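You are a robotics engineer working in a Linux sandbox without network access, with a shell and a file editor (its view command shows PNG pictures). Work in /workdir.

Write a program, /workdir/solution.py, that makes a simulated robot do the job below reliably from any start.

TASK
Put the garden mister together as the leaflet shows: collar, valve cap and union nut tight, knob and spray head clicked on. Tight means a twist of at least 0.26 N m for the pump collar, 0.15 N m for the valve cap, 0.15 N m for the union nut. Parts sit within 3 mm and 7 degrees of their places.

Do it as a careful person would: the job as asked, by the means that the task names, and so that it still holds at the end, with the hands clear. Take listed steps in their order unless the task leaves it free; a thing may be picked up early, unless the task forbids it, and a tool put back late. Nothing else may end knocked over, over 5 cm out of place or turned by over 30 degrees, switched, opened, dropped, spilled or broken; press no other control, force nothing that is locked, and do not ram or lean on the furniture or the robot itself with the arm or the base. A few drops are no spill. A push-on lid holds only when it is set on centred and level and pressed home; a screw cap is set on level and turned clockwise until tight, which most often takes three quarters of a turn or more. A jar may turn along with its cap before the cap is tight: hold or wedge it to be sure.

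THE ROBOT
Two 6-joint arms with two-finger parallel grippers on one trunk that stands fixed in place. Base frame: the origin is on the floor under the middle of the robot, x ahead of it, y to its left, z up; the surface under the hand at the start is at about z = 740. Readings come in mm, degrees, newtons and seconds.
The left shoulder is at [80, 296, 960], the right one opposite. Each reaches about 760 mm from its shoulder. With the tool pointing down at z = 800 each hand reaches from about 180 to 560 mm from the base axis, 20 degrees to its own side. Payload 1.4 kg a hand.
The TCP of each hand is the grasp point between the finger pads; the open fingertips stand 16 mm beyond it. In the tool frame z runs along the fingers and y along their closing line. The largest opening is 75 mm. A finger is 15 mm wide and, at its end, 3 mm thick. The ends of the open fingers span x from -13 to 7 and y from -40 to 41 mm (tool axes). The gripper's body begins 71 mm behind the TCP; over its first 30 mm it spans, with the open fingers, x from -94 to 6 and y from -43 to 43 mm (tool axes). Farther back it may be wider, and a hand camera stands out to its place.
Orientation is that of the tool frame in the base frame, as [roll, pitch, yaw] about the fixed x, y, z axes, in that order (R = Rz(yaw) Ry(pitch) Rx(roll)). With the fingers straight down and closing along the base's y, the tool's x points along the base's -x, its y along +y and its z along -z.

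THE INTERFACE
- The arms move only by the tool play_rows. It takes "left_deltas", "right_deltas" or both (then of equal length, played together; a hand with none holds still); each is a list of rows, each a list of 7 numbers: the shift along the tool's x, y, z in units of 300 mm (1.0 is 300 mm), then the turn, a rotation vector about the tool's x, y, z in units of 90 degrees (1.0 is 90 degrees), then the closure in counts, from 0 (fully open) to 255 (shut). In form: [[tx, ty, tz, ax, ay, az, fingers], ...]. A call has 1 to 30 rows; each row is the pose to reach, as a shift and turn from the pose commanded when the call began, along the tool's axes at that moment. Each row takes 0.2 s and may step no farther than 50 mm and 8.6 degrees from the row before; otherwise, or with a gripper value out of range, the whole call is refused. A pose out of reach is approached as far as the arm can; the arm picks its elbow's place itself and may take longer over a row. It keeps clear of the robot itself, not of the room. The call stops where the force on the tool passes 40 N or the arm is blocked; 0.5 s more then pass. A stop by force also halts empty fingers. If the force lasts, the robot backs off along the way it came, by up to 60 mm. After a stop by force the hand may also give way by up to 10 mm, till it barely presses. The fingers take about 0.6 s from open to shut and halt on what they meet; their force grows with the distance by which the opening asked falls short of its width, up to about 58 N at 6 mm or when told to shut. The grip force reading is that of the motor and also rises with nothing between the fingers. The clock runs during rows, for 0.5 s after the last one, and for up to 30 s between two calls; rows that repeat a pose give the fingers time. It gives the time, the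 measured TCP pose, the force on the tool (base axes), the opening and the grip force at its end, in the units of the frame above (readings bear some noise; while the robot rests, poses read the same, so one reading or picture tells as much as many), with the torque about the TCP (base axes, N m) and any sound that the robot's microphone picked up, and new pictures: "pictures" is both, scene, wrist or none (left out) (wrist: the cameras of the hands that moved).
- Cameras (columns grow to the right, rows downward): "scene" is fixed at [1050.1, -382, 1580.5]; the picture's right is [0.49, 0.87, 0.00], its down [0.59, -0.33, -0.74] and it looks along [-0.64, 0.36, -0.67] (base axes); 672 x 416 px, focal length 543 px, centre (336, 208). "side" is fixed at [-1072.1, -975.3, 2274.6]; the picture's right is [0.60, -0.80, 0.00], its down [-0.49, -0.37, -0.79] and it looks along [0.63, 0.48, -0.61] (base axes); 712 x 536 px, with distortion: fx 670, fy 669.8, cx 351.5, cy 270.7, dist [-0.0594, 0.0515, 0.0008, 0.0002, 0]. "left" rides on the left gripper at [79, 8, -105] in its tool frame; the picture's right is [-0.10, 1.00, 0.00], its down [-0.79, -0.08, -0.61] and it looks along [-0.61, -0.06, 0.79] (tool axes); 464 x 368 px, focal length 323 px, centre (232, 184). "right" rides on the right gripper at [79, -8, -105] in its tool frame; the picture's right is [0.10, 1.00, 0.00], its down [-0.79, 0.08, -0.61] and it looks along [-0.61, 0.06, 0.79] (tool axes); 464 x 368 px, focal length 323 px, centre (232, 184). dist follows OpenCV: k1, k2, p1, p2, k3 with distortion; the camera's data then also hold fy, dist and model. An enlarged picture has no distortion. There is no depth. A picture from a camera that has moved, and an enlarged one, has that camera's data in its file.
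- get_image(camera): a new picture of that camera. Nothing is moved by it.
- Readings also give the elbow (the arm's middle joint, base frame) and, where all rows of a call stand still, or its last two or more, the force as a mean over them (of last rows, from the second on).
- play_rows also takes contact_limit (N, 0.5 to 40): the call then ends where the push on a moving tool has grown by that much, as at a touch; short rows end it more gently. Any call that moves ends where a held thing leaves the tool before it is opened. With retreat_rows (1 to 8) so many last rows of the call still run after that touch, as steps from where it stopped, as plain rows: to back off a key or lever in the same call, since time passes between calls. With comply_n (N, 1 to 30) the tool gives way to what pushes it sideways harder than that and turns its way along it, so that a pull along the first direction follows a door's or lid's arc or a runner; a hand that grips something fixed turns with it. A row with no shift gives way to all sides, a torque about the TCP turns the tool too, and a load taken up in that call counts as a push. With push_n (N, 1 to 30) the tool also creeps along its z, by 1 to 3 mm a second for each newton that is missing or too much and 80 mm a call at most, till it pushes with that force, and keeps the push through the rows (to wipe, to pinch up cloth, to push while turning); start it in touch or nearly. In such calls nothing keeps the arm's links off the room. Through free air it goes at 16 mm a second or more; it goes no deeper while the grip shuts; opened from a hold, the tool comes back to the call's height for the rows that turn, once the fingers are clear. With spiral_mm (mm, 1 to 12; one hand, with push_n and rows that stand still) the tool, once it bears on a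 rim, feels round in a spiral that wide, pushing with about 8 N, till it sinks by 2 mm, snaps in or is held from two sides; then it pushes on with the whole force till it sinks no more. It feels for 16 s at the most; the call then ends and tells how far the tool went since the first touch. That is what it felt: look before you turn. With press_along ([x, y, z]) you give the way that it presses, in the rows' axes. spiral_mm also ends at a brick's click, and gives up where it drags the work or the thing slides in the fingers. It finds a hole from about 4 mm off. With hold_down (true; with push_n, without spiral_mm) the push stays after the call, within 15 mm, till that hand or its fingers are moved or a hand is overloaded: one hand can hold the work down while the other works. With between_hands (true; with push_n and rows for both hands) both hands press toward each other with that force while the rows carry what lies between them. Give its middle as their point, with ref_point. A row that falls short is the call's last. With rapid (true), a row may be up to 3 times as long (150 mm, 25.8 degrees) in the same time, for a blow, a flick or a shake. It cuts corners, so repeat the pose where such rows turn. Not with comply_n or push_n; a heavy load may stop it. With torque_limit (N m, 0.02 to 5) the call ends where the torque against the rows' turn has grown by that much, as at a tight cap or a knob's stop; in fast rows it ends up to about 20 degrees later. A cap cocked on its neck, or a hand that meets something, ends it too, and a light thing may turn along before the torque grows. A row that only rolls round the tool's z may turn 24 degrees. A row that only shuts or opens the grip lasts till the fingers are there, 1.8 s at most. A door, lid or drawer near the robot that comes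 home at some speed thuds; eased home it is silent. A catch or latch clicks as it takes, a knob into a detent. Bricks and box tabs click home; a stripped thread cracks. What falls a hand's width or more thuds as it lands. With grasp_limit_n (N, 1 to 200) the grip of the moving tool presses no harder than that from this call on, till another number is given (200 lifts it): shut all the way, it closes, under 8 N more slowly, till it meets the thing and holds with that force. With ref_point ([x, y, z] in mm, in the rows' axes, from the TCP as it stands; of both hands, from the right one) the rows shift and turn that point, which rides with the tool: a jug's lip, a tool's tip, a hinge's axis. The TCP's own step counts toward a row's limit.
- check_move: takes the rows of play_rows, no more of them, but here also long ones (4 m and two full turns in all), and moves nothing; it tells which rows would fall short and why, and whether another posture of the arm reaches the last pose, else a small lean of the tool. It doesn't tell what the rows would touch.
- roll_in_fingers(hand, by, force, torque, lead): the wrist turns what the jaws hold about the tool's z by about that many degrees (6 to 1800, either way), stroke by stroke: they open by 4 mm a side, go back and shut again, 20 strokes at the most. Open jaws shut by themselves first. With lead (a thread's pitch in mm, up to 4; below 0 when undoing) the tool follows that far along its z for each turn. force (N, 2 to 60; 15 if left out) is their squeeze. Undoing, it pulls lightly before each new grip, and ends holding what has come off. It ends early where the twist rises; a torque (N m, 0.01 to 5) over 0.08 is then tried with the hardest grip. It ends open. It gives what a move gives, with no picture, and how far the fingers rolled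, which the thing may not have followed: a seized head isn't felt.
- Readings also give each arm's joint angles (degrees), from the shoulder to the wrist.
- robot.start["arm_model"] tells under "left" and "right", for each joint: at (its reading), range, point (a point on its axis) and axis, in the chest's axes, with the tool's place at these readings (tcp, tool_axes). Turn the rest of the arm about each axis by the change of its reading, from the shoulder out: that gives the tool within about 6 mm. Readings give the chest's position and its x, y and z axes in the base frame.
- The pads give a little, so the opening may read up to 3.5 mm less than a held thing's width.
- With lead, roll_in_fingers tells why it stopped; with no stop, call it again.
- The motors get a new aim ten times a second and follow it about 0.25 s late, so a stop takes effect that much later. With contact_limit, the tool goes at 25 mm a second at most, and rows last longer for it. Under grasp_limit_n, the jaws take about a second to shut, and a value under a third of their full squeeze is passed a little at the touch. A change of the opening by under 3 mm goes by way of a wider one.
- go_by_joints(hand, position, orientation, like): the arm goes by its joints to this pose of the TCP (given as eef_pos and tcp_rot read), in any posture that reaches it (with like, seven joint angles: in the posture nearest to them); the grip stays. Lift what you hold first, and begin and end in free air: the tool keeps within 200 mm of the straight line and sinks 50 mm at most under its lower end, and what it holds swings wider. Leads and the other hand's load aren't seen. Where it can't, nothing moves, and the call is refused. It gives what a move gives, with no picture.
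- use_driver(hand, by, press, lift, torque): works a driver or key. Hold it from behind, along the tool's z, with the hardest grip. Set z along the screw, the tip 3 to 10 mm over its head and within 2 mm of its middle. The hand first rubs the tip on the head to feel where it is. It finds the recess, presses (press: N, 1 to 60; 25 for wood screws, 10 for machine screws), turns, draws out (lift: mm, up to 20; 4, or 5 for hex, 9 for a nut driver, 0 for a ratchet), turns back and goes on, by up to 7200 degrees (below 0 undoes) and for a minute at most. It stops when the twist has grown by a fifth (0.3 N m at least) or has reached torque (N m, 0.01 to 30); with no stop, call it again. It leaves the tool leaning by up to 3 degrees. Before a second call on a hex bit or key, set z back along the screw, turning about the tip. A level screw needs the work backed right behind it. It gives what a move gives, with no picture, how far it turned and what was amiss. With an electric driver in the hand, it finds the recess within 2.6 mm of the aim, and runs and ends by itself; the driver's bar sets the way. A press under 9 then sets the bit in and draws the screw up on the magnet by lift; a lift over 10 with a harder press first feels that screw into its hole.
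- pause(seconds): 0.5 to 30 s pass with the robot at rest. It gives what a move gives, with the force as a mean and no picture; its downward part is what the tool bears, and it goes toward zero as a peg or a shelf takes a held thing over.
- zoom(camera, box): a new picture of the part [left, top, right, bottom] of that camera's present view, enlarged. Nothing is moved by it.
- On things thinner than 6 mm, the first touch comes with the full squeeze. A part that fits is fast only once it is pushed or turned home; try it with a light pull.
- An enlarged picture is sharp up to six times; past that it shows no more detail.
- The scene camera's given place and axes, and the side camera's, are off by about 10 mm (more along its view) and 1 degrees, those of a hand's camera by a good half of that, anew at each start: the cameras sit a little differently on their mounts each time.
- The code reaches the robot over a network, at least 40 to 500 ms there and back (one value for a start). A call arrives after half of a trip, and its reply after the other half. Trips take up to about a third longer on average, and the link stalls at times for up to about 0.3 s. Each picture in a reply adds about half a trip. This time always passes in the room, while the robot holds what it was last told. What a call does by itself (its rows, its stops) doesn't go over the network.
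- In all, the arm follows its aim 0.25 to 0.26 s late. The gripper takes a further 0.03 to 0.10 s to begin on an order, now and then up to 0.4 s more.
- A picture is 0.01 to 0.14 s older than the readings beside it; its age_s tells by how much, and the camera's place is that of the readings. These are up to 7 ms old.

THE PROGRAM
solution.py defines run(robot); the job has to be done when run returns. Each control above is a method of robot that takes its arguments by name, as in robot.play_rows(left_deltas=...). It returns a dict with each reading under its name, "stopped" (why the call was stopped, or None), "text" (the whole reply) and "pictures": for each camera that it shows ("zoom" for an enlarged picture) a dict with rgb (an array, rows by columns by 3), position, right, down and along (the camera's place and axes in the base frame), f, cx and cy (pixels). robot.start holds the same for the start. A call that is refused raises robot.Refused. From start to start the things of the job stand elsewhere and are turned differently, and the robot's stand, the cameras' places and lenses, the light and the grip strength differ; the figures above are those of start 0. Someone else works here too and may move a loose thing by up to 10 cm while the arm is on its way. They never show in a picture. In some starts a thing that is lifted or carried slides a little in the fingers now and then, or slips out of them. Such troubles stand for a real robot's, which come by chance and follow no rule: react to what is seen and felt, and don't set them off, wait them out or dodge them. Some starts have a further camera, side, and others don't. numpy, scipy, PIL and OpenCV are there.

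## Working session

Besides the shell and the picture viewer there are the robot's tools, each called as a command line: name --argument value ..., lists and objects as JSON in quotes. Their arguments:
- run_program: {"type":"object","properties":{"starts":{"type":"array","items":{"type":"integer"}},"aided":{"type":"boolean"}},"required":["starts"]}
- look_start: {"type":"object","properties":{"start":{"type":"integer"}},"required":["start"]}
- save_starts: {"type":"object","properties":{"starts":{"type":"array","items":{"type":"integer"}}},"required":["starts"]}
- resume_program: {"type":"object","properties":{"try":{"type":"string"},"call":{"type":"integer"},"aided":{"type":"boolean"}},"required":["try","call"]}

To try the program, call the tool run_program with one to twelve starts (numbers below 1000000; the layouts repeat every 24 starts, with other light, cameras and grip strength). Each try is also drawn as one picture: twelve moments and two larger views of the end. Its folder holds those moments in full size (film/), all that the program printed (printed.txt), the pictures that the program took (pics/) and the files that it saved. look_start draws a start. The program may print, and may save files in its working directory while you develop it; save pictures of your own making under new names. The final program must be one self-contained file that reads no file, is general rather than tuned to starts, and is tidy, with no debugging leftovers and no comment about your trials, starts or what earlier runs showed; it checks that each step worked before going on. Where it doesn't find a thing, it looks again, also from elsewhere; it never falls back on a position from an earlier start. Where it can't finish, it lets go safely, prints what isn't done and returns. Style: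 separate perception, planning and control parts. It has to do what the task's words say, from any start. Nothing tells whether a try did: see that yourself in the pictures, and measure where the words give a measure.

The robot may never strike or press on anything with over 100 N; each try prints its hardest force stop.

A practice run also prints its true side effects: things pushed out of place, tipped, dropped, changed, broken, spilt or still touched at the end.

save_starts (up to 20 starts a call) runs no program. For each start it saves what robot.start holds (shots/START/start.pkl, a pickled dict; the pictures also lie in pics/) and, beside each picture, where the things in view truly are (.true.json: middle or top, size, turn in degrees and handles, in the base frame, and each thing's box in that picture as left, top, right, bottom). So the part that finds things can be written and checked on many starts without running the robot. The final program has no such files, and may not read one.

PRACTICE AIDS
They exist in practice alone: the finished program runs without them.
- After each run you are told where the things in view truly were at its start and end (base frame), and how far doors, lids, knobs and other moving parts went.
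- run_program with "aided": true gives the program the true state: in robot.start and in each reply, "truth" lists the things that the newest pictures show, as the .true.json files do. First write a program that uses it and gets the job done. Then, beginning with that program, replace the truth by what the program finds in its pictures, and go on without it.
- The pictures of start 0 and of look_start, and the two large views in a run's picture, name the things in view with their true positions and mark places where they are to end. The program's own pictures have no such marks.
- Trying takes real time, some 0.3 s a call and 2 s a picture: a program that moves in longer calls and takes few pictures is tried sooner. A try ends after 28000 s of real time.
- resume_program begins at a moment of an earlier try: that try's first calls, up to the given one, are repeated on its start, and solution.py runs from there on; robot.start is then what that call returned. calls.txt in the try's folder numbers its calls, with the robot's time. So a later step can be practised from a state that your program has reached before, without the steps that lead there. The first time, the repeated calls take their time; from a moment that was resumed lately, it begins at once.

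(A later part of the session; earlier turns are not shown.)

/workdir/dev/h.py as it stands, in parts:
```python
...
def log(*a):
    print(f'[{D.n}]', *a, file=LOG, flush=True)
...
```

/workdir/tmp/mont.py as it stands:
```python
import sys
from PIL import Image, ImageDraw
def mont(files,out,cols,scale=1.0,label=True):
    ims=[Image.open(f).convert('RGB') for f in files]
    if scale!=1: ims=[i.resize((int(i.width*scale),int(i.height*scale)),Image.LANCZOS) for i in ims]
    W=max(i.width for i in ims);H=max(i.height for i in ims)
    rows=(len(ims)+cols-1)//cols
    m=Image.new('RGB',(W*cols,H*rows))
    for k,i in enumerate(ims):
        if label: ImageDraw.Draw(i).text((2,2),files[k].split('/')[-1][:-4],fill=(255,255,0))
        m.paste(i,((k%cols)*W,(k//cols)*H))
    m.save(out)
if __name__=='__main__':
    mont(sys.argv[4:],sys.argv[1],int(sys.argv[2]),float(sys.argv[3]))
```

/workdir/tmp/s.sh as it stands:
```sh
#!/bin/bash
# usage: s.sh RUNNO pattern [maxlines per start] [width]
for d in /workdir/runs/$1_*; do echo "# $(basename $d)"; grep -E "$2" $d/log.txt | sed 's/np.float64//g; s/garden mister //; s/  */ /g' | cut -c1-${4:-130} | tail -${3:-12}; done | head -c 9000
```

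run_program --starts '[10,6,1,7]' --aided true

```text
start 10: the program ran to its end; ended at 2257 s after 1301 calls; force stops 0; side effects: none; picture: runs/033_start10/film.png
truly, at the start (base frame, mm): garden mister tank middle [479.0, 29.0, 811.0], turned 155.0 degrees; neck seal middle [531.0, 433.0, 748.0], turned -101.0 degrees; pump barrel middle [628.0, 397.0, 794.0], turned -81.0 degrees; pump plunger middle [658.0, 77.0, 808.0], turned -132.0 degrees; guide bush middle [554.0, 363.0, 756.0], turned -75.0 degrees; valve pin middle [514.0, -130.0, 759.0], turned -147.0 degrees; valve spring middle [373.0, -137.0, 750.0], turned -29.0 degrees; dip tube middle [615.0, -229.0, 802.0], turned -88.0 degrees; riser pipe middle [457.0, -117.0, 777.0], turned 57.0 degrees; pump collar middle [491.0, 277.0, 759.0], turned 77.0 degrees; pump knob middle [785.0, 340.0, 755.0], turned 69.0 degrees; valve cap middle [663.0, -321.0, 755.0], turned 76.0 degrees; union nut middle [373.0, -220.0, 757.0], turned 35.0 degrees; spray head middle [554.0, -225.0, 759.0], turned -7.0 degrees; parts tray middle [523.0, 365.0, 746.0], turned -92.0 degrees; parts tray middle [518.0, -303.0, 757.0], turned -88.0 degrees
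truly, at the end (base frame, mm): garden mister tank middle [469.0, 14.0, 811.0], turned 136.0 degrees; neck seal middle [451.0, 32.0, 882.0], turned -125.0 degrees; pump barrel middle [451.0, 32.0, 845.0], turned -162.0 degrees; pump plunger middle [451.0, 32.0, 866.0], turned -152.0 degrees; guide bush middle [451.0, 32.0, 899.0], turned -112.0 degrees; valve pin middle [403.0, 80.0, 875.0], turned -147.0 degrees; valve spring middle [403.0, 80.0, 873.0], turned -100.0 degrees; dip tube middle [499.0, -15.0, 824.0], turned -92.0 degrees; riser pipe middle [499.0, -15.0, 914.0], turned 32.0 degrees; pump collar middle [451.0, 32.0, 886.0], turned -110.0 degrees; pump knob middle [799.0, 338.0, 756.0], turned 66.0 degrees; valve cap middle [402.0, 80.0, 876.0], turned -117.0 degrees; union nut middle [499.0, -15.0, 878.0], turned 170.0 degrees; spray head middle [507.0, -6.0, 951.0], turned 136.0 degrees; parts tray middle [523.0, 365.0, 746.0], turned -92.0 degrees; parts tray middle [518.0, -303.0, 757.0], turned -88.0 degrees
Trouble: the valve spring is not where it was.
Trouble: the fingers did not close on the pump knob.
Trouble: the pump knob is not where it was.
Trouble: the pump knob is nowhere to be seen.
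Trouble: the pump knob is nowhere to be seen.
Trouble: the pump knob is nowhere to be seen.
Trouble: the pump knob is nowhere to be seen.
Trouble: the pump knob is nowhere to be seen.
Giving up: the pump knob could not be fitted.
Not done: pump knob.

start 6: the program ran to its end; ended at 1827 s after 1191 calls; force stops 4, the hardest at 40 N; side effects: none; picture: runs/033_start6/film.png
truly, at the start (base frame, mm): garden mister tank middle [568.0, 52.0, 811.0], turned -91.0 degrees; neck seal middle [458.0, 197.0, 744.0], turned -87.0 degrees; pump barrel middle [701.0, 366.0, 794.0], turned -76.0 degrees; pump plunger middle [673.0, -65.0, 808.0], turned -170.0 degrees; guide bush middle [445.0, 342.0, 756.0], turned -72.0 degrees; valve pin middle [582.0, -349.0, 763.0], turned 21.0 degrees; valve spring middle [404.0, -256.0, 750.0], turned 108.0 degrees; dip tube middle [685.0, -170.0, 802.0], turned -90.0 degrees; riser pipe middle [433.0, -354.0, 781.0], turned 1.0 degrees; pump collar middle [499.0, 509.0, 759.0], turned 46.0 degrees; pump knob middle [510.0, 317.0, 759.0], turned 49.0 degrees; valve cap middle [446.0, -272.0, 755.0], turned 2.0 degrees; union nut middle [480.0, -349.0, 757.0], turned 131.0 degrees; spray head middle [446.0, -172.0, 759.0], turned -135.0 degrees; parts tray middle [585.0, -240.0, 757.0], turned -90.0 degrees; parts tray middle [573.0, 414.0, 746.0], turned -93.0 degrees
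truly, at the end (base frame, mm): garden mister tank middle [570.0, 56.0, 811.0], turned -99.0 degrees; neck seal middle [566.0, 30.0, 882.0], turned -116.0 degrees; pump barrel middle [565.0, 30.0, 845.0], turned -97.0 degrees; pump plunger middle [565.0, 30.0, 866.0], turned -165.0 degrees; guide bush middle [565.0, 30.0, 899.0], turned -134.0 degrees; valve pin middle [556.0, -37.0, 875.0], turned 28.0 degrees; valve spring middle [556.0, -37.0, 873.0], turned 128.0 degrees; dip tube middle [577.0, 97.0, 824.0], turned -73.0 degrees; riser pipe middle [577.0, 97.0, 914.0], turned -4.0 degrees; pump collar middle [566.0, 30.0, 886.0], turned 160.0 degrees; pump knob middle [565.0, 30.0, 933.0], turned -29.0 degrees; valve cap middle [556.0, -37.0, 876.0], turned -167.0 degrees; union nut middle [576.0, 97.0, 878.0], turned 14.0 degrees; spray head middle [565.0, 99.0, 952.0], turned -100.0 degrees; parts tray middle [573.0, 414.0, 746.0], turned -93.0 degrees
Trouble: the left arm was stopped on its way.
Trouble: the dip tube and the tank do not show as expected.
Trouble: the fingers did not close on the pump collar.
The mister is put together.

start 1: the program ran to its end; ended at 2822 s after 1505 calls; force stops 0; side effects: mister seal on the floor; picture: runs/033_start1/film.png
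truly, at the start (base frame, mm): garden mister tank middle [585.0, -3.0, 811.0], turned -78.0 degrees; neck seal middle [373.0, 171.0, 744.0], turned -173.0 degrees; pump barrel middle [426.0, 275.0, 794.0], turned -87.0 degrees; pump plunger middle [396.0, 104.0, 808.0], turned 147.0 degrees; guide bush middle [612.0, 498.0, 752.0], turned -20.0 degrees; valve pin middle [433.0, -66.0, 759.0], turned -114.0 degrees; valve spring middle [445.0, -171.0, 754.0], turned 118.0 degrees; dip tube middle [635.0, -220.0, 802.0], turned -90.0 degrees; riser pipe middle [451.0, 122.0, 777.0], turned -14.0 degrees; pump collar middle [407.0, 435.0, 759.0], turned -46.0 degrees; pump knob middle [490.0, 190.0, 755.0], turned -111.0 degrees; valve cap middle [379.0, 13.0, 751.0], turned 139.0 degrees; union nut middle [528.0, -482.0, 753.0], turned -30.0 degrees; spray head middle [803.0, -273.0, 755.0], turned -150.0 degrees; parts tray middle [535.0, -290.0, 757.0], turned -90.0 degrees; parts tray middle [535.0, 340.0, 746.0], turned -90.0 degrees
truly, at the end (base frame, mm): garden mister tank middle [576.0, -4.0, 811.0], turned -86.0 degrees; neck seal middle [193.0, 324.0, 4.0], turned 171.0 degrees; pump barrel middle [576.0, -29.0, 840.0], turned -94.0 degrees; pump plunger middle [456.0, -257.0, 811.0], turned 105.0 degrees; guide bush middle [612.0, 498.0, 752.0], turned -20.0 degrees; valve spring middle [583.0, -97.0, 873.0], turned 76.0 degrees; dip tube middle [574.0, 38.0, 824.0], turned -35.0 degrees; riser pipe middle [573.0, 38.0, 914.0], turned -74.0 degrees; pump collar middle [407.0, 435.0, 759.0], turned -46.0 degrees; pump knob middle [490.0, 190.0, 755.0], turned -111.0 degrees; valve cap middle [583.0, -97.0, 876.0], turned -103.0 degrees; union nut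 middle [573.0, 38.0, 878.0], turned -176.0 degrees; spray head middle [803.0, -273.0, 755.0], turned -150.0 degrees; parts tray middle [535.0, 340.0, 746.0], turned -90.0 degrees; parts tray middle [535.0, -290.0, 757.0], turned -90.0 degrees
Trouble: the valve spring is not where it was.
Trouble: the right arm was stopped on its way.
Trouble: the pump plunger and the tank do not show as expected.
Trouble: the pump plunger and the tank do not show as expected.
Trouble: the pump plunger and the tank do not show as expected.
Trouble: the pump plunger and the tank do not show as expected.
Trouble: the pump plunger and the tank do not show as expected.
Trouble: the pump plunger and the tank do not show as expected.
Trouble: the pump plunger and the tank do not show as expected.
Giving up: the pump plunger could not be fitted.
Not done: pump plunger, guide bush, pump collar, spray head, pump knob.

start 7: the program ran to its end; ended at 2030 s after 1224 calls; force stops 0; side effects: none; picture: runs/033_start7/film.png
truly, at the start (base frame, mm): garden mister tank middle [532.0, 22.0, 811.0], turned -172.0 degrees; neck seal middle [329.0, 62.0, 744.0], turned -148.0 degrees; pump barrel middle [587.0, 220.0, 790.0], turned 3.0 degrees; pump plunger middle [299.0, 196.0, 808.0], turned -19.0 degrees; guide bush middle [492.0, 504.0, 756.0], turned -39.0 degrees; valve pin middle [374.0, -330.0, 763.0], turned -33.0 degrees; valve spring middle [439.0, -417.0, 750.0], turned 93.0 degrees; dip tube middle [574.0, -152.0, 802.0], turned -88.0 degrees; riser pipe middle [305.0, -15.0, 777.0], turned 80.0 degrees; pump collar middle [366.0, 427.0, 759.0], turned -111.0 degrees; pump knob middle [570.0, 523.0, 759.0], turned 13.0 degrees; valve cap middle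 [561.0, -251.0, 755.0], turned 95.0 degrees; union nut middle [539.0, -325.0, 757.0], turned -168.0 degrees; spray head middle [448.0, -324.0, 759.0], turned 116.0 degrees; parts tray middle [482.0, 405.0, 746.0], turned -88.0 degrees; parts tray middle [476.0, -226.0, 757.0], turned -88.0 degrees
truly, at the end (base frame, mm): garden mister tank middle [538.0, 23.0, 811.0], turned 145.0 degrees; neck seal middle [517.0, 38.0, 882.0], turned -179.0 degrees; pump barrel middle [517.0, 38.0, 845.0], turned -64.0 degrees; pump plunger middle [517.0, 38.0, 866.0], turned -14.0 degrees; guide bush middle [517.0, 38.0, 899.0], turned -158.0 degrees; valve pin middle [460.0, 77.0, 875.0], turned -36.0 degrees; valve spring middle [460.0, 76.0, 873.0], turned 155.0 degrees; dip tube middle [572.0, -1.0, 824.0], turned -89.0 degrees; riser pipe middle [572.0, -1.0, 914.0], turned 65.0 degrees; pump collar middle [516.0, 38.0, 886.0], turned -62.0 degrees; pump knob middle [517.0, 38.0, 933.0], turned -41.0 degrees; valve cap middle [460.0, 76.0, 876.0], turned -115.0 degrees; union nut middle [572.0, -1.0, 878.0], turned 61.0 degrees; spray head middle [579.0, 9.0, 951.0], turned 145.0 degrees; parts tray middle [482.0, 405.0, 746.0], turned -88.0 degrees; parts tray middle [476.0, -226.0, 757.0], turned -88.0 degrees
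Trouble: the hand slid off the tank.
The mister is put together.
```

```bash
cd /workdir; tmp/s.sh 033 "DONE|TROUBLE|!!" 30 150 | cut -c1-150; cat runs/033_start6/printed.txt | tail -5; ls runs/033_start6
```

```text
# 033_start1
[75] DONE valve pin 40s clock 164.5 tank ([585.0, -3.0, 811.0], -79.0) 
[80] TROUBLE the valve spring is not where it was ([403.0, -218.0, 754.0], [744.0, 764.0], 116.0, 0)
[144] DONE valve spring 113s clock 274.6 tank ([585.0, -3.0, 811.0], -78.0) 
[315] DONE valve cap 441s clock 617.3 tank ([578.0, -5.0, 811.0], -86.0) 
[369] DONE dip tube 97s clock 717.6 tank ([578.0, -5.0, 811.0], -86.0) 
[408] DONE riser pipe 66s clock 788.8 tank ([578.0, -5.0, 811.0], -86.0) 
[587] DONE union nut 537s clock 1145.2 tank ([576.0, -4.0, 811.0], -86.0) 
[598] !! stopped in row 12 (right hand): the held thing left the tool; the commanded pose is now the measured one ['heard: thud, thud']
[598] TROUBLE the right arm was stopped on its way ([184.0, 248.0, 31.0], [-1.0, 62.0], 56.0, 87)
[738] DONE neck seal 237s clock 1519.5 tank ([576.0, -4.0, 811.0], -86.0) 
[784] DONE pump barrel 85s clock 1618.7 tank ([576.0, -4.0, 811.0], -86.0) 
[835] TROUBLE the pump plunger and the tank do not show as expected ([577.0, -28.0, 967.0], [900.0, 1035.0], 127.0, 0)
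[979] TROUBLE the pump plunger and the tank do not show as expected ([575.0, -28.0, 965.0], [897.0, 1033.0], 127.0, 1)
[1119] TROUBLE the pump plunger and the tank do not show as expected ([577.0, -28.0, 967.0], [900.0, 1035.0], 128.0, 1)
[1257] TROUBLE the pump plunger and the tank do not show as expected ([575.0, -29.0, 961.0], [893.0, 1028.0], 133.0, 0)
[1408] TROUBLE the pump plunger and the tank do not show as expected ([576.0, -30.0, 962.0], [894.0, 1030.0], 129.0, 1)
[1446] TROUBLE the pump plunger and the tank do not show as expected ([575.0, -29.0, 962.0], [894.0, 1029.0], 130.0, 1)
[1492] TROUBLE the pump plunger and the tank do not show as expected ([576.0, -28.0, 965.0], [897.0, 1032.0], 129.0, 0)
[1493] TROUBLE the pump plunger could not be fitted ([578.0, -26.0, 993.0], [925.0, 1061.0], 130.0, 1)
# 033_start10
[98] DONE valve pin 52s clock 167.2 tank ([479.0, 29.0, 811.0], 155.0) 
[104] TROUBLE the valve spring is not where it was ([432.0, -141.0, 750.0], [740.0, 760.0], -28.0, 0)
[150] !! stopped in row 4 (right hand): the force on the tool changed by as much as was asked; the commanded pose now lies on the row's line, as far a
[154] DONE valve spring 95s clock 256.5 tank ([479.0, 29.0, 811.0], 155.0) 
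[293] DONE valve cap 324s clock 501.7 tank ([473.0, 26.0, 811.0], 160.0) 
[355] DONE dip tube 81s clock 593.3 tank ([473.0, 26.0, 811.0], 160.0) 
[383] DONE riser pipe 35s clock 635.4 tank ([473.0, 26.0, 811.0], 160.0) 
[579] DONE union nut 513s clock 953.0 tank ([464.0, 13.0, 811.0], 151.0) 
[609] DONE neck seal 49s clock 1008.8 tank ([464.0, 13.0, 811.0], 151.0) 
[652] DONE pump barrel 72s clock 1072.5 tank ([464.0, 13.0, 811.0], 151.0) 
[697] DONE pump plunger 77s clock 1144.0 tank ([465.0, 13.0, 811.0], 151.0) 
[744] DONE guide bush 97s clock 1223.4 tank ([465.0, 13.0, 811.0], 151.0) 
[917] DONE pump collar 680s clock 1520.8 tank ([469.0, 14.0, 811.0], 136.0) 
[936] !! stopped in row 6 (right hand): the force on the tool changed by as much as was asked; the commanded pose now lies on the row's line, as far a
[983] !! None ['heard: snap']
[989] DONE spray head 171s clock 1648.0 tank ([469.0, 14.0, 811.0], 136.0) 
[1001] TROUBLE the fingers did not close on the pump knob ([799.0, 338.0, 756.0], [731.0, 781.0], 66.0, 62)
[1004] TROUBLE the pump knob is not where it was ([799.0, 338.0, 756.0], [731.0, 781.0], 66.0, 62)
[1063] TROUBLE the pump knob is nowhere to be seen ([799.0, 338.0, 756.0], [731.0, 781.0], 66.0, 62)
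[1122] TROUBLE the pump knob is nowhere to be seen ([799.0, 338.0, 756.0], [731.0, 781.0], 66.0, 62)
[1181] TROUBLE the pump knob is nowhere to be seen ([799.0, 338.0, 756.0], [731.0, 781.0], 66.0, 62)
[1240] TROUBLE the pump knob is nowhere to be seen ([799.0, 338.0, 756.0], [731.0, 781.0], 66.0, 62)
[1299] TROUBLE the pump knob is nowhere to be seen ([799.0, 338.0, 756.0], [731.0, 781.0], 66.0, 62)
[1299] TROUBLE the pump knob could not be fitted ([799.0, 338.0, 756.0], [731.0, 781.0], 66.0, 62)
# 033_start6
[89] DONE valve pin 39s clock 162.7 tank ([568.0, 52.0, 811.0], -91.0) 
[145] !! stopped in row 5 (right hand): the force on the tool changed by as much as was asked; the commanded pose now lies on the row's line, as far a
[171] DONE valve spring 107s clock 249.1 tank ([569.0, 52.0, 811.0], -90.0) 
[330] DONE valve cap 329s clock 496.3 tank ([574.0, 48.0, 811.0], -86.0) 
[366] !! None ['left hand out of reach, approached as far as the arm can: row 2 (row 2: the arm would meet the other arm; short by 15.0 mm and 3.0 deg
[368] TROUBLE the left arm was stopped on its way ([570.0, 90.0, 936.0], [877.0, 994.0], -50.0, 0)
[384] TROUBLE the dip tube and the tank do not show as expected ([568.0, 87.0, 934.0], [875.0, 993.0], -75.0, 3)
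[421] !! None ['right hand out of reach, approached as far as the arm can: row 2 (row 2: the arm would meet the other arm; short by 6.0 mm and 0.0 deg
[439] DONE dip tube 161s clock 662.6 tank ([573.0, 48.0, 811.0], -86.0) 
[476] DONE riser pipe 52s clock 716.5 tank ([574.0, 48.0, 811.0], -86.0) 
[658] DONE union nut 445s clock 996.8 tank ([575.0, 50.0, 811.0], -86.0) 
[711] DONE neck seal 76s clock 1069.0 tank ([575.0, 50.0, 811.0], -86.0) 
[755] DONE pump barrel 65s clock 1129.0 tank ([575.0, 50.0, 811.0], -86.0) 
[823] DONE pump plunger 107s clock 1225.7 tank ([575.0, 50.0, 811.0], -86.0) 
[860] DONE guide bush 61s clock 1284.0 tank ([576.0, 50.0, 811.0], -86.0) 
[908] !! stopped in row 5 (right hand): the force on the tool passed its limit at 40 N (the readings are from after the stop); the commanded pose is n
[909] !! stopped in row 2 (right hand): the force on the tool passed its limit at 40 N (the readings are from after the stop); the commanded pose is n
[910] !! stopped in row 4 (right hand): the force on the tool passed its limit at 40 N (the readings are from after the stop); the commanded pose is n
[911] !! stopped in row 2 (right hand): the force on the tool passed its limit at 40 N (the readings are from after the stop); the commanded pose is n
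[912] TROUBLE the fingers did not close on the pump collar ([566.0, 33.0, 895.0], [879.0, 910.0], 1.0, 0)
[1109] DONE pump collar 859s clock 1688.9 tank ([572.0, 55.0, 811.0], -98.0) 
[1152] !! None ['heard: snap', 'stops so far: 4, the hardest at 40 N']
[1156] DONE spray head 128s clock 1760.0 tank ([572.0, 55.0, 811.0], -98.0) 
[1183] !! None ['heard: snap', 'stops so far: 4, the hardest at 40 N']
[1189] DONE pump knob 55s clock 1816.3 tank ([570.0, 56.0, 811.0], -99.0) 
# 033_start7
[78] DONE valve pin 36s clock 155.3 tank ([532.0, 22.0, 811.0], -172.0) 
[128] !! stopped in row 4 (right hand): the force on the tool changed by as much as was asked; the commanded pose now lies on the row's line, as far a
[132] DONE valve spring 79s clock 226.4 tank ([531.0, 22.0, 811.0], -172.0) 
[296] DONE valve cap 381s clock 507.7 tank ([527.0, 20.0, 811.0], -174.0) 
[352] DONE dip tube 72s clock 591.8 tank ([527.0, 21.0, 811.0], -174.0) 
[464] DONE riser pipe 153s clock 796.3 tank ([527.0, 21.0, 811.0], -174.0) 
[720] DONE union nut 598s clock 1179.7 tank ([529.0, 16.0, 811.0], -176.0) 
[772] DONE neck seal 84s clock 1258.1 tank ([529.0, 16.0, 811.0], -176.0) 
[803] !! stopped in row 19 (left hand): the force on the tool changed by as much as was asked; the commanded pose now lies on the row's line, as far a
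[807] DONE pump barrel 63s clock 1318.3 tank ([529.0, 15.0, 811.0], -176.0) 
[852] DONE pump plunger 71s clock 1393.8 tank ([529.0, 15.0, 811.0], -176.0) 
[913] DONE guide bush 112s clock 1484.0 tank ([529.0, 15.0, 811.0], -176.0) 
[1097] TROUBLE the hand slid off the tank ([505.0, 14.0, 886.0], [871.0, 901.0], -47.0, 0)
[1151] DONE pump collar 854s clock 1898.9 tank ([538.0, 23.0, 811.0], 145.0) 
[1187] !! None ['heard: snap']
[1191] DONE spray head 83s clock 1963.0 tank ([538.0, 23.0, 811.0], 145.0) 
[1217] !! None ['heard: snap']
[1222] DONE pump knob 61s clock 2019.3 tank ([538.0, 23.0, 811.0], 145.0) 
Trouble: the left arm was stopped on its way.
Trouble: the dip tube and the tank do not show as expected.
Trouble: the fingers did not close on the pump collar.
The mister is put together.
calls.txt
ck_barrel.pkl
ck_bush.pkl
ck_cap.pkl
ck_collar.pkl
ck_head.pkl
ck_knob.pkl
ck_nut.pkl
ck_pin.pkl
ck_pipe.pkl
ck_plunger.pkl
ck_seal.pkl
ck_spring.pkl
ck_survey.pkl
ck_tube.pkl
film
film.png
log.txt
ov
pics
printed.txt
solution.py
```

```bash
cd /workdir && for s in 10 6 1 7; do echo "# $s"; grep -E "turned|DONE (valve cap|union|pump collar)|SEAT (valve cap|union|pump collar)" runs/033_start$s/log.txt | sed 's/np.float64//g; s/  */ /g' | awk '/turned/{n++; last2=last; last=$0; next} {if(last!=""){print n " strokes"; print last2; print last}; last=""; last2=""; n=0; print}' | cut -c1-210; done
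```

```text
# 10
[182] SEAT valve cap 0.73/0.9 [ 0.1 -0.1 5. ] true 5.1 0 
8 strokes
[268] turned 120 to go 75 [0.01, 0.01, -0.04, -0.02] idle 0.05 pin [-0.2 -0.5 15.7]
[286] turned 75 to go 1 [-0.0, -0.02, -0.01, 0.01, -0.04, 0.05, 0.17, 0.23, 0.26, 0.27] idle 0.05 pin [-0.6 -0.4 14.2]
[293] SEAT valve cap 0.63/0.9 [-0.5 0.5 -0.9] true 0.1 0 
[293] DONE valve cap 324s clock 501.7 tank ([473.0, 26.0, 811.0], 160.0) 
[435] SEAT union nut 0.74/0.8 [-1.1 -1.7 3.6] true 5.1 0 
11 strokes
[561] turned 95 to go -35 [-0.01, -0.03, -0.01, -0.02, -0.05, -0.04, 0.02, 0.03, 0.25, 0.23, 0.21, 0.23] idle 0.05 pin [ 0. 0.8 18. ]
[572] turned 5 to go -40 [0.14, 0.24, 0.27] idle 0.05 pin [-0.5 -0.4 17.3]
[579] SEAT union nut 0.74/0.8 [-0. -1.2 -1. ] true 0.1 0 
[579] DONE union nut 513s clock 953.0 tank ([464.0, 13.0, 811.0], 151.0) 
[777] SEAT pump collar 0.75/0.8 [-0.2 0.1 7.7] true 7.7 0 
10 strokes
[884] turned 95 to go 56 [-0.02, -0.04, -0.01, 0.01, -0.06] idle 0.06 pin [-0.5 0.7 16.4]
[908] turned 70 to go -14 [-0.02, -0.02, -0.04, -0.0, 0.14, 0.15, 0.18, 0.2, 0.21, 0.24, 0.25, 0.29, 0.31, 0.37, 0.44] idle 0.06 pin [-2.1 0.5 16.7]
[917] SEAT pump collar 0.70/0.8 [ 0.3 -0.3 0.2] true -0.3 0 
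[917] DONE pump collar 680s clock 1520.8 tank ([469.0, 14.0, 811.0], 136.0) 
# 6
[207] SEAT valve cap 0.65/0.9 [-0.5 0.8 4.4] true 5.1 0 
9 strokes
[302] turned 105 to go 75 [0.04, 0.01, 0.01, -0.0] idle 0.06 pin [-0.8 0.4 16.6]
[323] turned 84 to go -9 [0.01, -0.01, 0.0, 0.05, -0.02, 0.08, 0.12, 0.12, 0.14, 0.13, 0.17, 0.24, 0.29] idle 0.06 pin [-0.1 0.8 16.4]
[330] SEAT valve cap 0.74/0.9 [ 0.3 1.2 -0.7] true 0.1 0 
[330] DONE valve cap 329s clock 496.3 tank ([574.0, 48.0, 811.0], -86.0) 
[528] SEAT union nut 0.77/0.9 [-1.1 1.3 4.5] true 5.1 0 
10 strokes
[634] turned 95 to go 61 [-0.02, 0.0, -0.02, -0.02, 0.02] idle 0.06 pin [ 0.5 0. 16.8]
[651] turned 67 to go -6 [-0.02, -0.05, 0.0, -0.02, 0.05, 0.09, 0.14, 0.18, 0.24, 0.27] idle 0.06 pin [ 1.3 0. 16.9]
[658] SEAT union nut 0.73/0.9 [ 0. -0. -0.1] true 0.1 0 
[658] DONE union nut 445s clock 996.8 tank ([575.0, 50.0, 811.0], -86.0) 
[892] SEAT pump collar 0.73/0.7 [0.2 1.4 7.4] true 7.7 0 
[927] SEAT pump collar None None true 7.7 0 
[930] SEAT pump collar 0.52/0.5 [ 1.8 -1.8 9.5] true 7.7 0 
16 strokes
[1087] turned 58 to go 30 [0.02, 0.02, 0.04, 0.02, -0.05, 0.05] idle 0.05 pin [ 1. -0.9 16.5]
[1102] turned 33 to go -2 [0.02, 0.07, 0.2, 0.31, 0.49] idle 0.05 pin [ 0.2 0. 14.6]
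[1109] SEAT pump collar 0.69/0.7 [-1.3 0.3 0.3] true -0.3 0 
[1109] DONE pump collar 859s clock 1688.9 tank ([572.0, 55.0, 811.0], -98.0) 
# 1
[177] SEAT valve cap 0.72/0.9 [-0.2 1. 4.3] true 5.1 0 
10 strokes
[290] turned 100 to go 16 [-0.01, -0.02, -0.0, -0.02, -0.04, 0.01, -0.02, 0.0, 0.01] idle 0.05 pin [ 0. -1.8 15.8]
[308] turned 53 to go -37 [-0.04, -0.04, 0.05, 0.11, 0.13, 0.12, 0.17, 0.25, 0.25, 0.28] idle 0.05 pin [ 0.2 -0.2 17.2]
[315] SEAT valve cap 0.75/0.9 [-0.1 0.8 -0.5] true 0.1 0 
[315] DONE valve cap 441s clock 617.3 tank ([578.0, -5.0, 811.0], -86.0) 
[452] SEAT union nut 0.78/0.8 [-1. 1.3 4.4] true 5.1 0 
10 strokes
[561] turned 95 to go 62 [-0.0, -0.03, -0.02, -0.01, -0.05] idle 0.07 pin [ 1.5 0.7 16.2]
[580] turned 76 to go -13 [-0.06, -0.03, -0.05, -0.02, -0.01, 0.1, 0.08, 0.03, 0.18, 0.29] idle 0.07 pin [-1.9 0.6 14. ]
[587] SEAT union nut 0.77/0.9 [-0.1 -0. -0.1] true 0.1 0 
[587] DONE union nut 537s clock 1145.2 tank ([576.0, -4.0, 811.0], -86.0) 
# 7
[166] SEAT valve cap 0.69/0.9 [ 0.2 -0.1 4.9] true 5.1 0 
9 strokes
[270] turned 108 to go 36 [-0.02, -0.05, 0.02, -0.07, -0.02, 0.03, -0.06] idle 0.05 pin [ 0.3 0.7 16.9]
[289] turned 57 to go -21 [-0.04, 0.0, 0.01, -0.0, 0.12, 0.13, 0.19, 0.22, 0.27] idle 0.05 pin [ 0.5 -0.3 16.4]
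[296] SEAT valve cap 0.68/0.9 [-0.1 -0.2 -0.2] true 0.1 0 
[296] DONE valve cap 381s clock 507.7 tank ([527.0, 20.0, 811.0], -174.0) 
[544] SEAT union nut 0.80/0.9 [-0.7 -0.5 4.8] true 5.1 0 
16 strokes
[701] turned 60 to go 31 [-0.04, 0.01, -0.0, -0.02, -0.04, -0.07] idle 0.06 pin [ 0.6 0.5 17.9]
[713] turned 30 to go 1 [-0.01, 0.06, 0.18, 0.32] idle 0.06 pin [-0.4 -0.2 17.3]
[720] SEAT union nut 0.79/0.8 [-0.9 0.8 -0.6] true 0.1 0 
[720] DONE union nut 598s clock 1179.7 tank ([529.0, 16.0, 811.0], -176.0) 
[943] SEAT pump collar 0.75/0.7 [-1.1 1. 7.1] true 7.7 0 
11 strokes
[1058] turned 80 to go 116 [0.0, 0.01] idle 0.08 pin [-0.1 0. 16.7]
[1074] turned 79 to go 37 [-0.05, -0.01, -0.02, -0.03, -0.03, -0.0, 0.01] idle 0.08 pin [-0.5 -0.9 17.7]
[1111] SEAT pump collar None None true -0.3 0 
[1115] SEAT pump collar 0.72/0.4 [0.7 0.1 0.6] true -0.3 0 
1 strokes

[1141] turned 19 to go 18 [0.18, 0.22, 0.28, 0.34, 0.39, 0.35, 0.45] idle 0.05 pin [ 1.4 -1.4 5.7]
[1145] SEAT pump collar 0.70/0.0 None true -0.3 0 
[1151] SEAT pump collar 0.68/0.7 [-0.9 -1.4 -0.7] true -0.3 0 
[1151] DONE pump collar 854s clock 1898.9 tank ([538.0, 23.0, 811.0], 145.0) 
```

```bash
cd /workdir && L(){ awk -F'[][]' -v a=$2 -v b=$3 '$2>=a && $2<=b' runs/033_start$1/log.txt | sed 's/np.float64//g; s/  */ /g' | cut -c1-${4:-170}; }; echo 7; L 7 1075 1142 | grep -v SEAT; echo 10; L 10 885 910; echo 6; L 6 892 913 230; cat > tmp/L.sh <<'EOF'
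#!/bin/bash
# usage: L.sh RUN START from to [width]
awk -F'[][]' -v a=$3 -v b=$4 '$2>=a && $2<=b' /workdir/runs/$1_start$2/log.txt | sed 's/np.float64//g; s/garden mister //; s/  */ /g' | cut -c1-${5:-170} | head -c 8000
EOF
chmod +x tmp/L.sh
```

```text
7
[1078] inspect right tank [513.2 12.5 740. ] 0.57/0.9 [-1.2 -0.2 1.2]
[1083] grip right 58.1 {'grasp_limit_n': 45.0} 41.4 [ 1.3 0.6 -0.5]
[1084] twist 0.09 yaw 170 F [3.4 1.7 0.7] [ 0.7 0.3 -2.2]
[1085] twist 0.06 yaw 160 F [0.2 0.2 3.4] [ 2.4 1.1 -3.9]
[1086] twist 0.14 yaw 151 F [0.4 0.9 2.3] [ 2.5 1.2 -4.2]
[1087] MOVED neck seal [502.0, 14.0, 882.0] -> [500.0, 19.0, 882.0] tilt 0
[1087] MOVED valve pin [433.0, 11.0, 875.0] -> [432.0, 21.0, 875.0] tilt 0
[1087] MOVED valve spring [433.0, 11.0, 873.0] -> [432.0, 21.0, 873.0] tilt 0
[1087] MOVED pump collar [501.0, 14.0, 887.0] -> [500.0, 19.0, 886.0] tilt 0
[1087] MOVED valve cap [433.0, 11.0, 876.0] -> [432.0, 21.0, 876.0] tilt 0
[1087] twist 0.31 yaw 142 F [0.9 2.7 2.7] [ 2.7 1.7 -5.1]
[1088] twist 0.29 yaw 140 F [1.4 4.3 1.3] [ 3.5 -0.1 -5.1]
[1089] twist 0.34 yaw 138 F [0.6 5.1 2.4] [ 3.4 0. -5.1]
[1090] twist 0.36 yaw 135 F [-0.2 3.6 0.8] [ 3.7 -0.4 -5.1]
[1091] twist 0.37 yaw 133 F [-1.2 4.4 1.7] [ 3.7 -0.6 -5.1]
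[1092] twist 0.39 yaw 131 F [-0.3 3.7 1.4] [ 3.8 -0.6 -5.1]
[1093] twist 0.41 yaw 129 F [-3.1 4. 1.5] [ 3.8 -0.8 -5.1]
[1094] twist 0.43 yaw 126 F [-2.1 4.3 -0.1] [ 3.9 -1. -5.1]
[1095] twist 0.36 yaw 124 F [0.6 6.4 1.7] [ 4. -1.1 -5.1]
[1096] twist 0.41 yaw 122 F [-2. 5.1 0. ] [ 3.7 -0.6 -5.1]
[1097] MOVED garden mister tank [525.0, 19.0, 811.0] -> [529.0, 5.0, 811.0] tilt 0
[1097] MOVED neck seal [500.0, 25.0, 882.0] -> [505.0, 14.0, 882.0] tilt 0
[1097] MOVED pump barrel [500.0, 25.0, 845.0] -> [506.0, 14.0, 845.0] tilt 0
[1097] MOVED pump plunger [501.0, 25.0, 866.0] -> [506.0, 14.0, 866.0] tilt 0
[1097] MOVED guide bush [500.0, 25.0, 899.0] -> [505.0, 14.0, 899.0] tilt 0
[1097] MOVED valve pin [433.0, 41.0, 875.0] -> [441.0, 38.0, 875.0] tilt 0
[1097] MOVED valve spring [433.0, 41.0, 873.0] -> [441.0, 38.0, 873.0] tilt 0
[1097] MOVED dip tube [565.0, 8.0, 824.0] -> [569.0, -10.0, 824.0] tilt 0
[1097] MOVED riser pipe [565.0, 8.0, 914.0] -> [568.0, -10.0, 914.0] tilt 0
[1097] MOVED pump collar [500.0, 25.0, 886.0] -> [505.0, 14.0, 886.0] tilt 0
[1097] MOVED valve cap [433.0, 41.0, 876.0] -> [441.0, 38.0, 876.0] tilt 0
[1097] MOVED union nut [566.0, 9.0, 878.0] -> [569.0, -10.0, 878.0] tilt 0
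[1097] twist 0.11 yaw 115 F [-1.8 0.5 2.1] [ 3.9 -0.9 -5.1]
[1097] TROUBLE the hand slid off the tank ([505.0, 14.0, 886.0], [871.0, 901.0], -47.0, 0)
[1103] inspect left tank [512.8 12.6 740. ] 0.37/0.9 REJECT
[1104] inspect left tank [512.8 12.6 740. ] 0.45/0.9 [0.8 3. 0.6]
[1105] inspect left tank [513.6 15.6 740.6] 0.46/0.9 REJECT
[1106] inspect left tank [512.8 12.6 740. ] 0.39/1.0 REJECT
[1109] inspect right tank [512.8 12.6 740. ] 0.48/0.5 REJECT
[1110] inspect right tank [512.8 12.6 740. ] 0.54/0.6 [5.1 3.4 0.8]
[1111] inspect right tank [517.9 16. 740.8] 0.59/0.6 [-0. 0.7 0.1]
[1111] inspect left tank [517.3 14.7 740. ] None REJECT
[1111] inspect left tank [517.3 14.7 740. ] None REJECT
[1111] inspect left tank [517.3 14.7 740. ] None REJECT
[1114] inspect right tank [517.3 14.7 740. ] 0.61/0.5 [-0.4 0.2 1.7]
[1118] inspect right tank [516.9 13.8 740. ] 0.66/0.9 [-2.3 0.8 1.4]
[1126] press right 15.0 True [ 0.9 0.4 17.5] [575.2 -43. 866.4]
[1128] inspect left tank [515.5 14.4 740. ] 0.61/0.7 [-0.1 -0. -0.5]
[1133] grip left 58.1 {'grasp_limit_n': 45.0} 41.5 [-0.8 0.9 0.6]
[1134] MOVED neck seal [506.0, 13.0, 882.0] -> [510.0, 20.0, 882.0] tilt 0
[1134] MOVED pump barrel [507.0, 14.0, 845.0] -> [510.0, 20.0, 845.0] tilt 0
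[1134] MOVED pump plunger [507.0, 14.0, 866.0] -> [511.0, 20.0, 866.0] tilt 0
[1134] MOVED guide bush [506.0, 14.0, 899.0] -> [510.0, 20.0, 899.0] tilt 0
[1134] MOVED valve pin [442.0, 38.0, 875.0] -> [449.0, 51.0, 875.0] tilt 0
[1134] MOVED valve spring [442.0, 37.0, 873.0] -> [449.0, 51.0, 873.0] tilt 0
[1134] MOVED pump collar [506.0, 13.0, 886.0] -> [510.0, 20.0, 886.0] tilt 0
[1134] MOVED valve cap [442.0, 37.0, 876.0] -> [449.0, 51.0, 876.0] tilt 0
[1134] twist 0.23 yaw 68 F [ 1.6 -0.2 2.6] [ -1.7 3.1 -16.7]
[1135] twist 0.27 yaw 66 F [1.1 1.8 4.9] [ -2.8 1.6 -16.7]
[1136] twist 0.33 yaw 64 F [0.5 2.7 3.1] [ -3. 1.3 -16.7]
[1137] twist 0.39 yaw 62 F [1.9 3.2 3.3] [ -3.4 0.8 -16.7]
[1138] twist 0.44 yaw 60 F [3.7 3.2 4.2] [ -3.8 0.2 -16.7]
[1139] twist 0.40 yaw 58 F [1.2 6.3 6.2] [ -4.1 -0.1 -16.7]
[1140] twist 0.50 yaw 56 F [-1.3 6.6 4.7] [ -3.9 0.1 -16.7]
[1141] MOVED garden mister tank [538.0, 10.0, 811.0] -> [524.0, 17.0, 829.0] tilt 22
[1141] MOVED neck seal [517.0, 25.0, 882.0] -> [526.0, 15.0, 905.0] tilt 22
[1141] MOVED pump barrel [517.0, 25.0, 845.0] -> [515.0, 23.0, 870.0] tilt 22
[1141] MOVED pump plunger [517.0, 25.0, 866.0] -> [522.0, 18.0, 890.0] tilt 22
[1141] MOVED guide bush [517.0, 25.0, 899.0] -> [531.0, 12.0, 921.0] tilt 22
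[1141] MOVED valve pin [460.0, 64.0, 875.0] -> [470.0, 50.0, 924.0] tilt 22
[1141] MOVED valve spring [460.0, 64.0, 873.0] -> [469.0, 50.0, 922.0] tilt 22
[1141] MOVED dip tube [572.0, -14.0, 824.0] -> [561.0, -7.0, 826.0] tilt 22
[1141] MOVED riser pipe [572.0, -14.0, 914.0] -> [589.0, -25.0, 909.0] tilt 22
[1141] MOVED pump collar [516.0, 25.0, 886.0] -> [527.0, 14.0, 909.0] tilt 22
[1141] MOVED valve cap [460.0, 64.0, 876.0] -> [470.0, 49.0, 925.0] tilt 22
[1141] MOVED union nut [572.0, -14.0, 878.0] -> [578.0, -17.0, 876.0] tilt 22
[1141] turned 19 to go 18 [0.18, 0.22, 0.28, 0.34, 0.39, 0.35, 0.45] idle 0.05 pin [ 1.4 -1.4 5.7]
[1142] MOVED garden mister tank [524.0, 17.0, 829.0] -> [546.0, 7.0, 872.0] tilt 18
[1142] MOVED neck seal [526.0, 15.0, 905.0] -> [544.0, 7.0, 948.0] tilt 18
[1142] MOVED pump barrel [515.0, 23.0, 870.0] -> [535.0, 14.0, 912.0] tilt 18
[1142] MOVED pump plunger [522.0, 18.0, 890.0] -> [541.0, 10.0, 932.0] tilt 18
[1142] MOVED guide bush [531.0, 12.0, 921.0] -> [549.0, 5.0, 963.0] tilt 18
[1142] MOVED valve pin [470.0, 50.0, 924.0] -> [486.0, 41.0, 962.0] tilt 18
[1142] MOVED valve spring [469.0, 50.0, 922.0] -> [486.0, 41.0, 960.0] tilt 18
[1142] MOVED dip tube [561.0, -7.0, 826.0] -> [584.0, -16.0, 871.0] tilt 18
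[1142] MOVED riser pipe [589.0, -25.0, 909.0] -> [608.0, -31.0, 956.0] tilt 18
[1142] MOVED pump collar [527.0, 14.0, 909.0] -> [545.0, 7.0, 952.0] tilt 18
[1142] MOVED valve cap [470.0, 49.0, 925.0] -> [487.0, 41.0, 963.0] tilt 18
[1142] MOVED union nut [578.0, -17.0, 876.0] -> [599.0, -25.0, 922.0] tilt 18
10
[888] inspect left tank [440.2 25.7 740. ] 0.60/0.7 [ 0.6 -2.1 2.3]
[892] grip left 58.2 {'grasp_limit_n': 45.0} 43.3 [-1.5 2.7 -0.3]
[893] twist 0.04 yaw 77 F [ 1.4 -0.9 2.8] [-0.8 1.4 -2.1]
[894] twist 0.04 yaw 67 F [ 3.3 -2. 3.2] [-0.1 0.9 -2.8]
[895] twist 0.03 yaw 57 F [ 0.6 -0.2 3.7] [ 1.6 -0.1 -3.1]
[896] twist 0.06 yaw 47 F [-0.5 0.2 0.8] [ 1.9 -0.2 -3.3]
[897] twist 0.20 yaw 38 F [ 0.1 -0.7 5.1] [ 1.6 -0.1 -4.9]
[898] twist 0.22 yaw 35 F [1. 0.4 2.1] [ 0.5 -0.9 -4.9]
[899] twist 0.24 yaw 33 F [ 0.8 -1.4 3.5] [ 0.4 -1. -4.9]
[900] twist 0.27 yaw 31 F [1.8 0.7 4.4] [ 0.1 -1.2 -4.9]
[901] twist 0.28 yaw 28 F [1.1 1.4 3.3] [-0.1 -1.3 -4.9]
[902] twist 0.30 yaw 26 F [2.2 1.5 5.1] [-0.1 -1.3 -4.9]
[903] twist 0.31 yaw 24 F [3.1 0.9 3. ] [-0.4 -1.5 -4.9]
[904] twist 0.35 yaw 22 F [ 3.5 -0.6 2.1] [-0.4 -1.6 -4.9]
[905] twist 0.37 yaw 19 F [4.4 1.4 3.8] [-0.7 -1.8 -4.9]
[906] twist 0.44 yaw 18 F [4.1 0.7 5.1] [-1. -1.9 -4.9]
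[907] twist 0.51 yaw 15 F [6.8 0.9 3.1] [-1.5 -2.3 -4.9]
[908] turned 70 to go -14 [-0.02, -0.02, -0.04, -0.0, 0.14, 0.15, 0.18, 0.2, 0.21, 0.24, 0.25, 0.29, 0.31, 0.37, 0.44] idle 0.06 pin [-2.1 0.5 16.7]
6
[892] SEAT pump collar 0.73/0.7 [0.2 1.4 7.4] true 7.7 0 
[895] inspect left tank [569.8 25.4 740. ] 0.68/0.6 [1.8 1.6 0.7]
[902] press left 15.0 True [-1. 1.3 16.8] [534.9 107.9 867.5]
[904] inspect right tank [571.5 27.9 740. ] 0.10/0.7 REJECT
[905] inspect right tank [571.5 27.9 740. ] 0.37/0.8 REJECT
[906] inspect right tank [571.5 27.9 740. ] 0.47/0.9 [10.2 4.3 4.7]
[907] inspect right tank [581.8 32.1 744.7] 0.53/0.6 [-0. -1.1 0.8]
[908] !! stopped in row 5 (right hand): the force on the tool passed its limit at 40 N (the readings are from after the stop); the commanded pose is now the measured one ['stops so far: 1, the hardest at 40 N']
[909] !! stopped in row 2 (right hand): the force on the tool passed its limit at 40 N (the readings are from after the stop); the commanded pose is now the measured one ['stops so far: 2, the hardest at 40 N']
[910] MOVED garden mister tank [575.0, 51.0, 811.0] -> [574.0, 56.0, 811.0] tilt 0
[910] MOVED valve spring [581.0, -43.0, 873.0] -> [582.0, -38.0, 873.0] tilt 0
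[910] MOVED dip tube [572.0, 93.0, 824.0] -> [571.0, 98.0, 824.0] tilt 0
[910] MOVED riser pipe [572.0, 93.0, 914.0] -> [571.0, 98.0, 914.0] tilt 0
[910] MOVED pump collar [576.0, 25.0, 894.0] -> [577.0, 30.0, 894.0] tilt 0
[910] MOVED valve cap [581.0, -43.0, 876.0] -> [582.0, -38.0, 876.0] tilt 0
[910] MOVED union nut [572.0, 93.0, 878.0] -> [571.0, 98.0, 878.0] tilt 0
[910] !! stopped in row 4 (right hand): the force on the tool passed its limit at 40 N (the readings are from after the stop); the commanded pose is now the measured one ['stops so far: 3, the hardest at 40 N']
[911] !! stopped in row 2 (right hand): the force on the tool passed its limit at 40 N (the readings are from after the stop); the commanded pose is now the measured one ['stops so far: 4, the hardest at 40 N']
[912] MOVED garden mister tank [574.0, 56.0, 811.0] -> [566.0, 59.0, 811.0] tilt 0
[912] MOVED neck seal [576.0, 30.0, 882.0] -> [565.0, 33.0, 883.0] tilt 0
[912] MOVED pump barrel [576.0, 30.0, 845.0] -> [565.0, 33.0, 845.0] tilt 0
[912] MOVED pump plunger [576.0, 29.0, 867.0] -> [565.0, 33.0, 867.0] tilt 0
[912] MOVED guide bush [576.0, 30.0, 899.0] -> [565.0, 33.0, 899.0] tilt 0
[912] MOVED valve pin [582.0, -37.0, 875.0] -> [566.0, -34.0, 876.0] tilt 0
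[912] MOVED valve spring [582.0, -37.0, 873.0] -> [566.0, -35.0, 874.0] tilt 0
[912] MOVED dip tube [571.0, 98.0, 824.0] -> [566.0, 101.0, 825.0] tilt 0
[912] MOVED riser pipe [571.0, 98.0, 914.0] -> [566.0, 101.0, 914.0] tilt 0
[912] MOVED pump collar [576.0, 30.0, 894.0] -> [566.0, 33.0, 895.0] tilt 0
[912] MOVED valve cap [582.0, -38.0, 876.0] -> [566.0, -35.0, 877.0] tilt 0
[912] MOVED union nut [570.0, 98.0, 878.0] -> [565.0, 101.0, 878.0] tilt 0
[912] grip right 22.6 {'grasp_limit_n': 45.0} 40.8 [-2.7 -1. 0.6]
[912] TROUBLE the fingers did not close on the pump collar ([566.0, 33.0, 895.0], [879.0, 910.0], 1.0, 0)
```

```bash
cd /workdir && rm -f tmp/v.png && python3 tmp/mont.py tmp/v.png 3 1.0 runs/033_start6/ov/0904* runs/033_start6/ov/0905* runs/033_start6/ov/0906* runs/033_start6/ov/0907* runs/033_start7/ov/1103* runs/033_start7/ov/1105*
```

```text
(no output)
```

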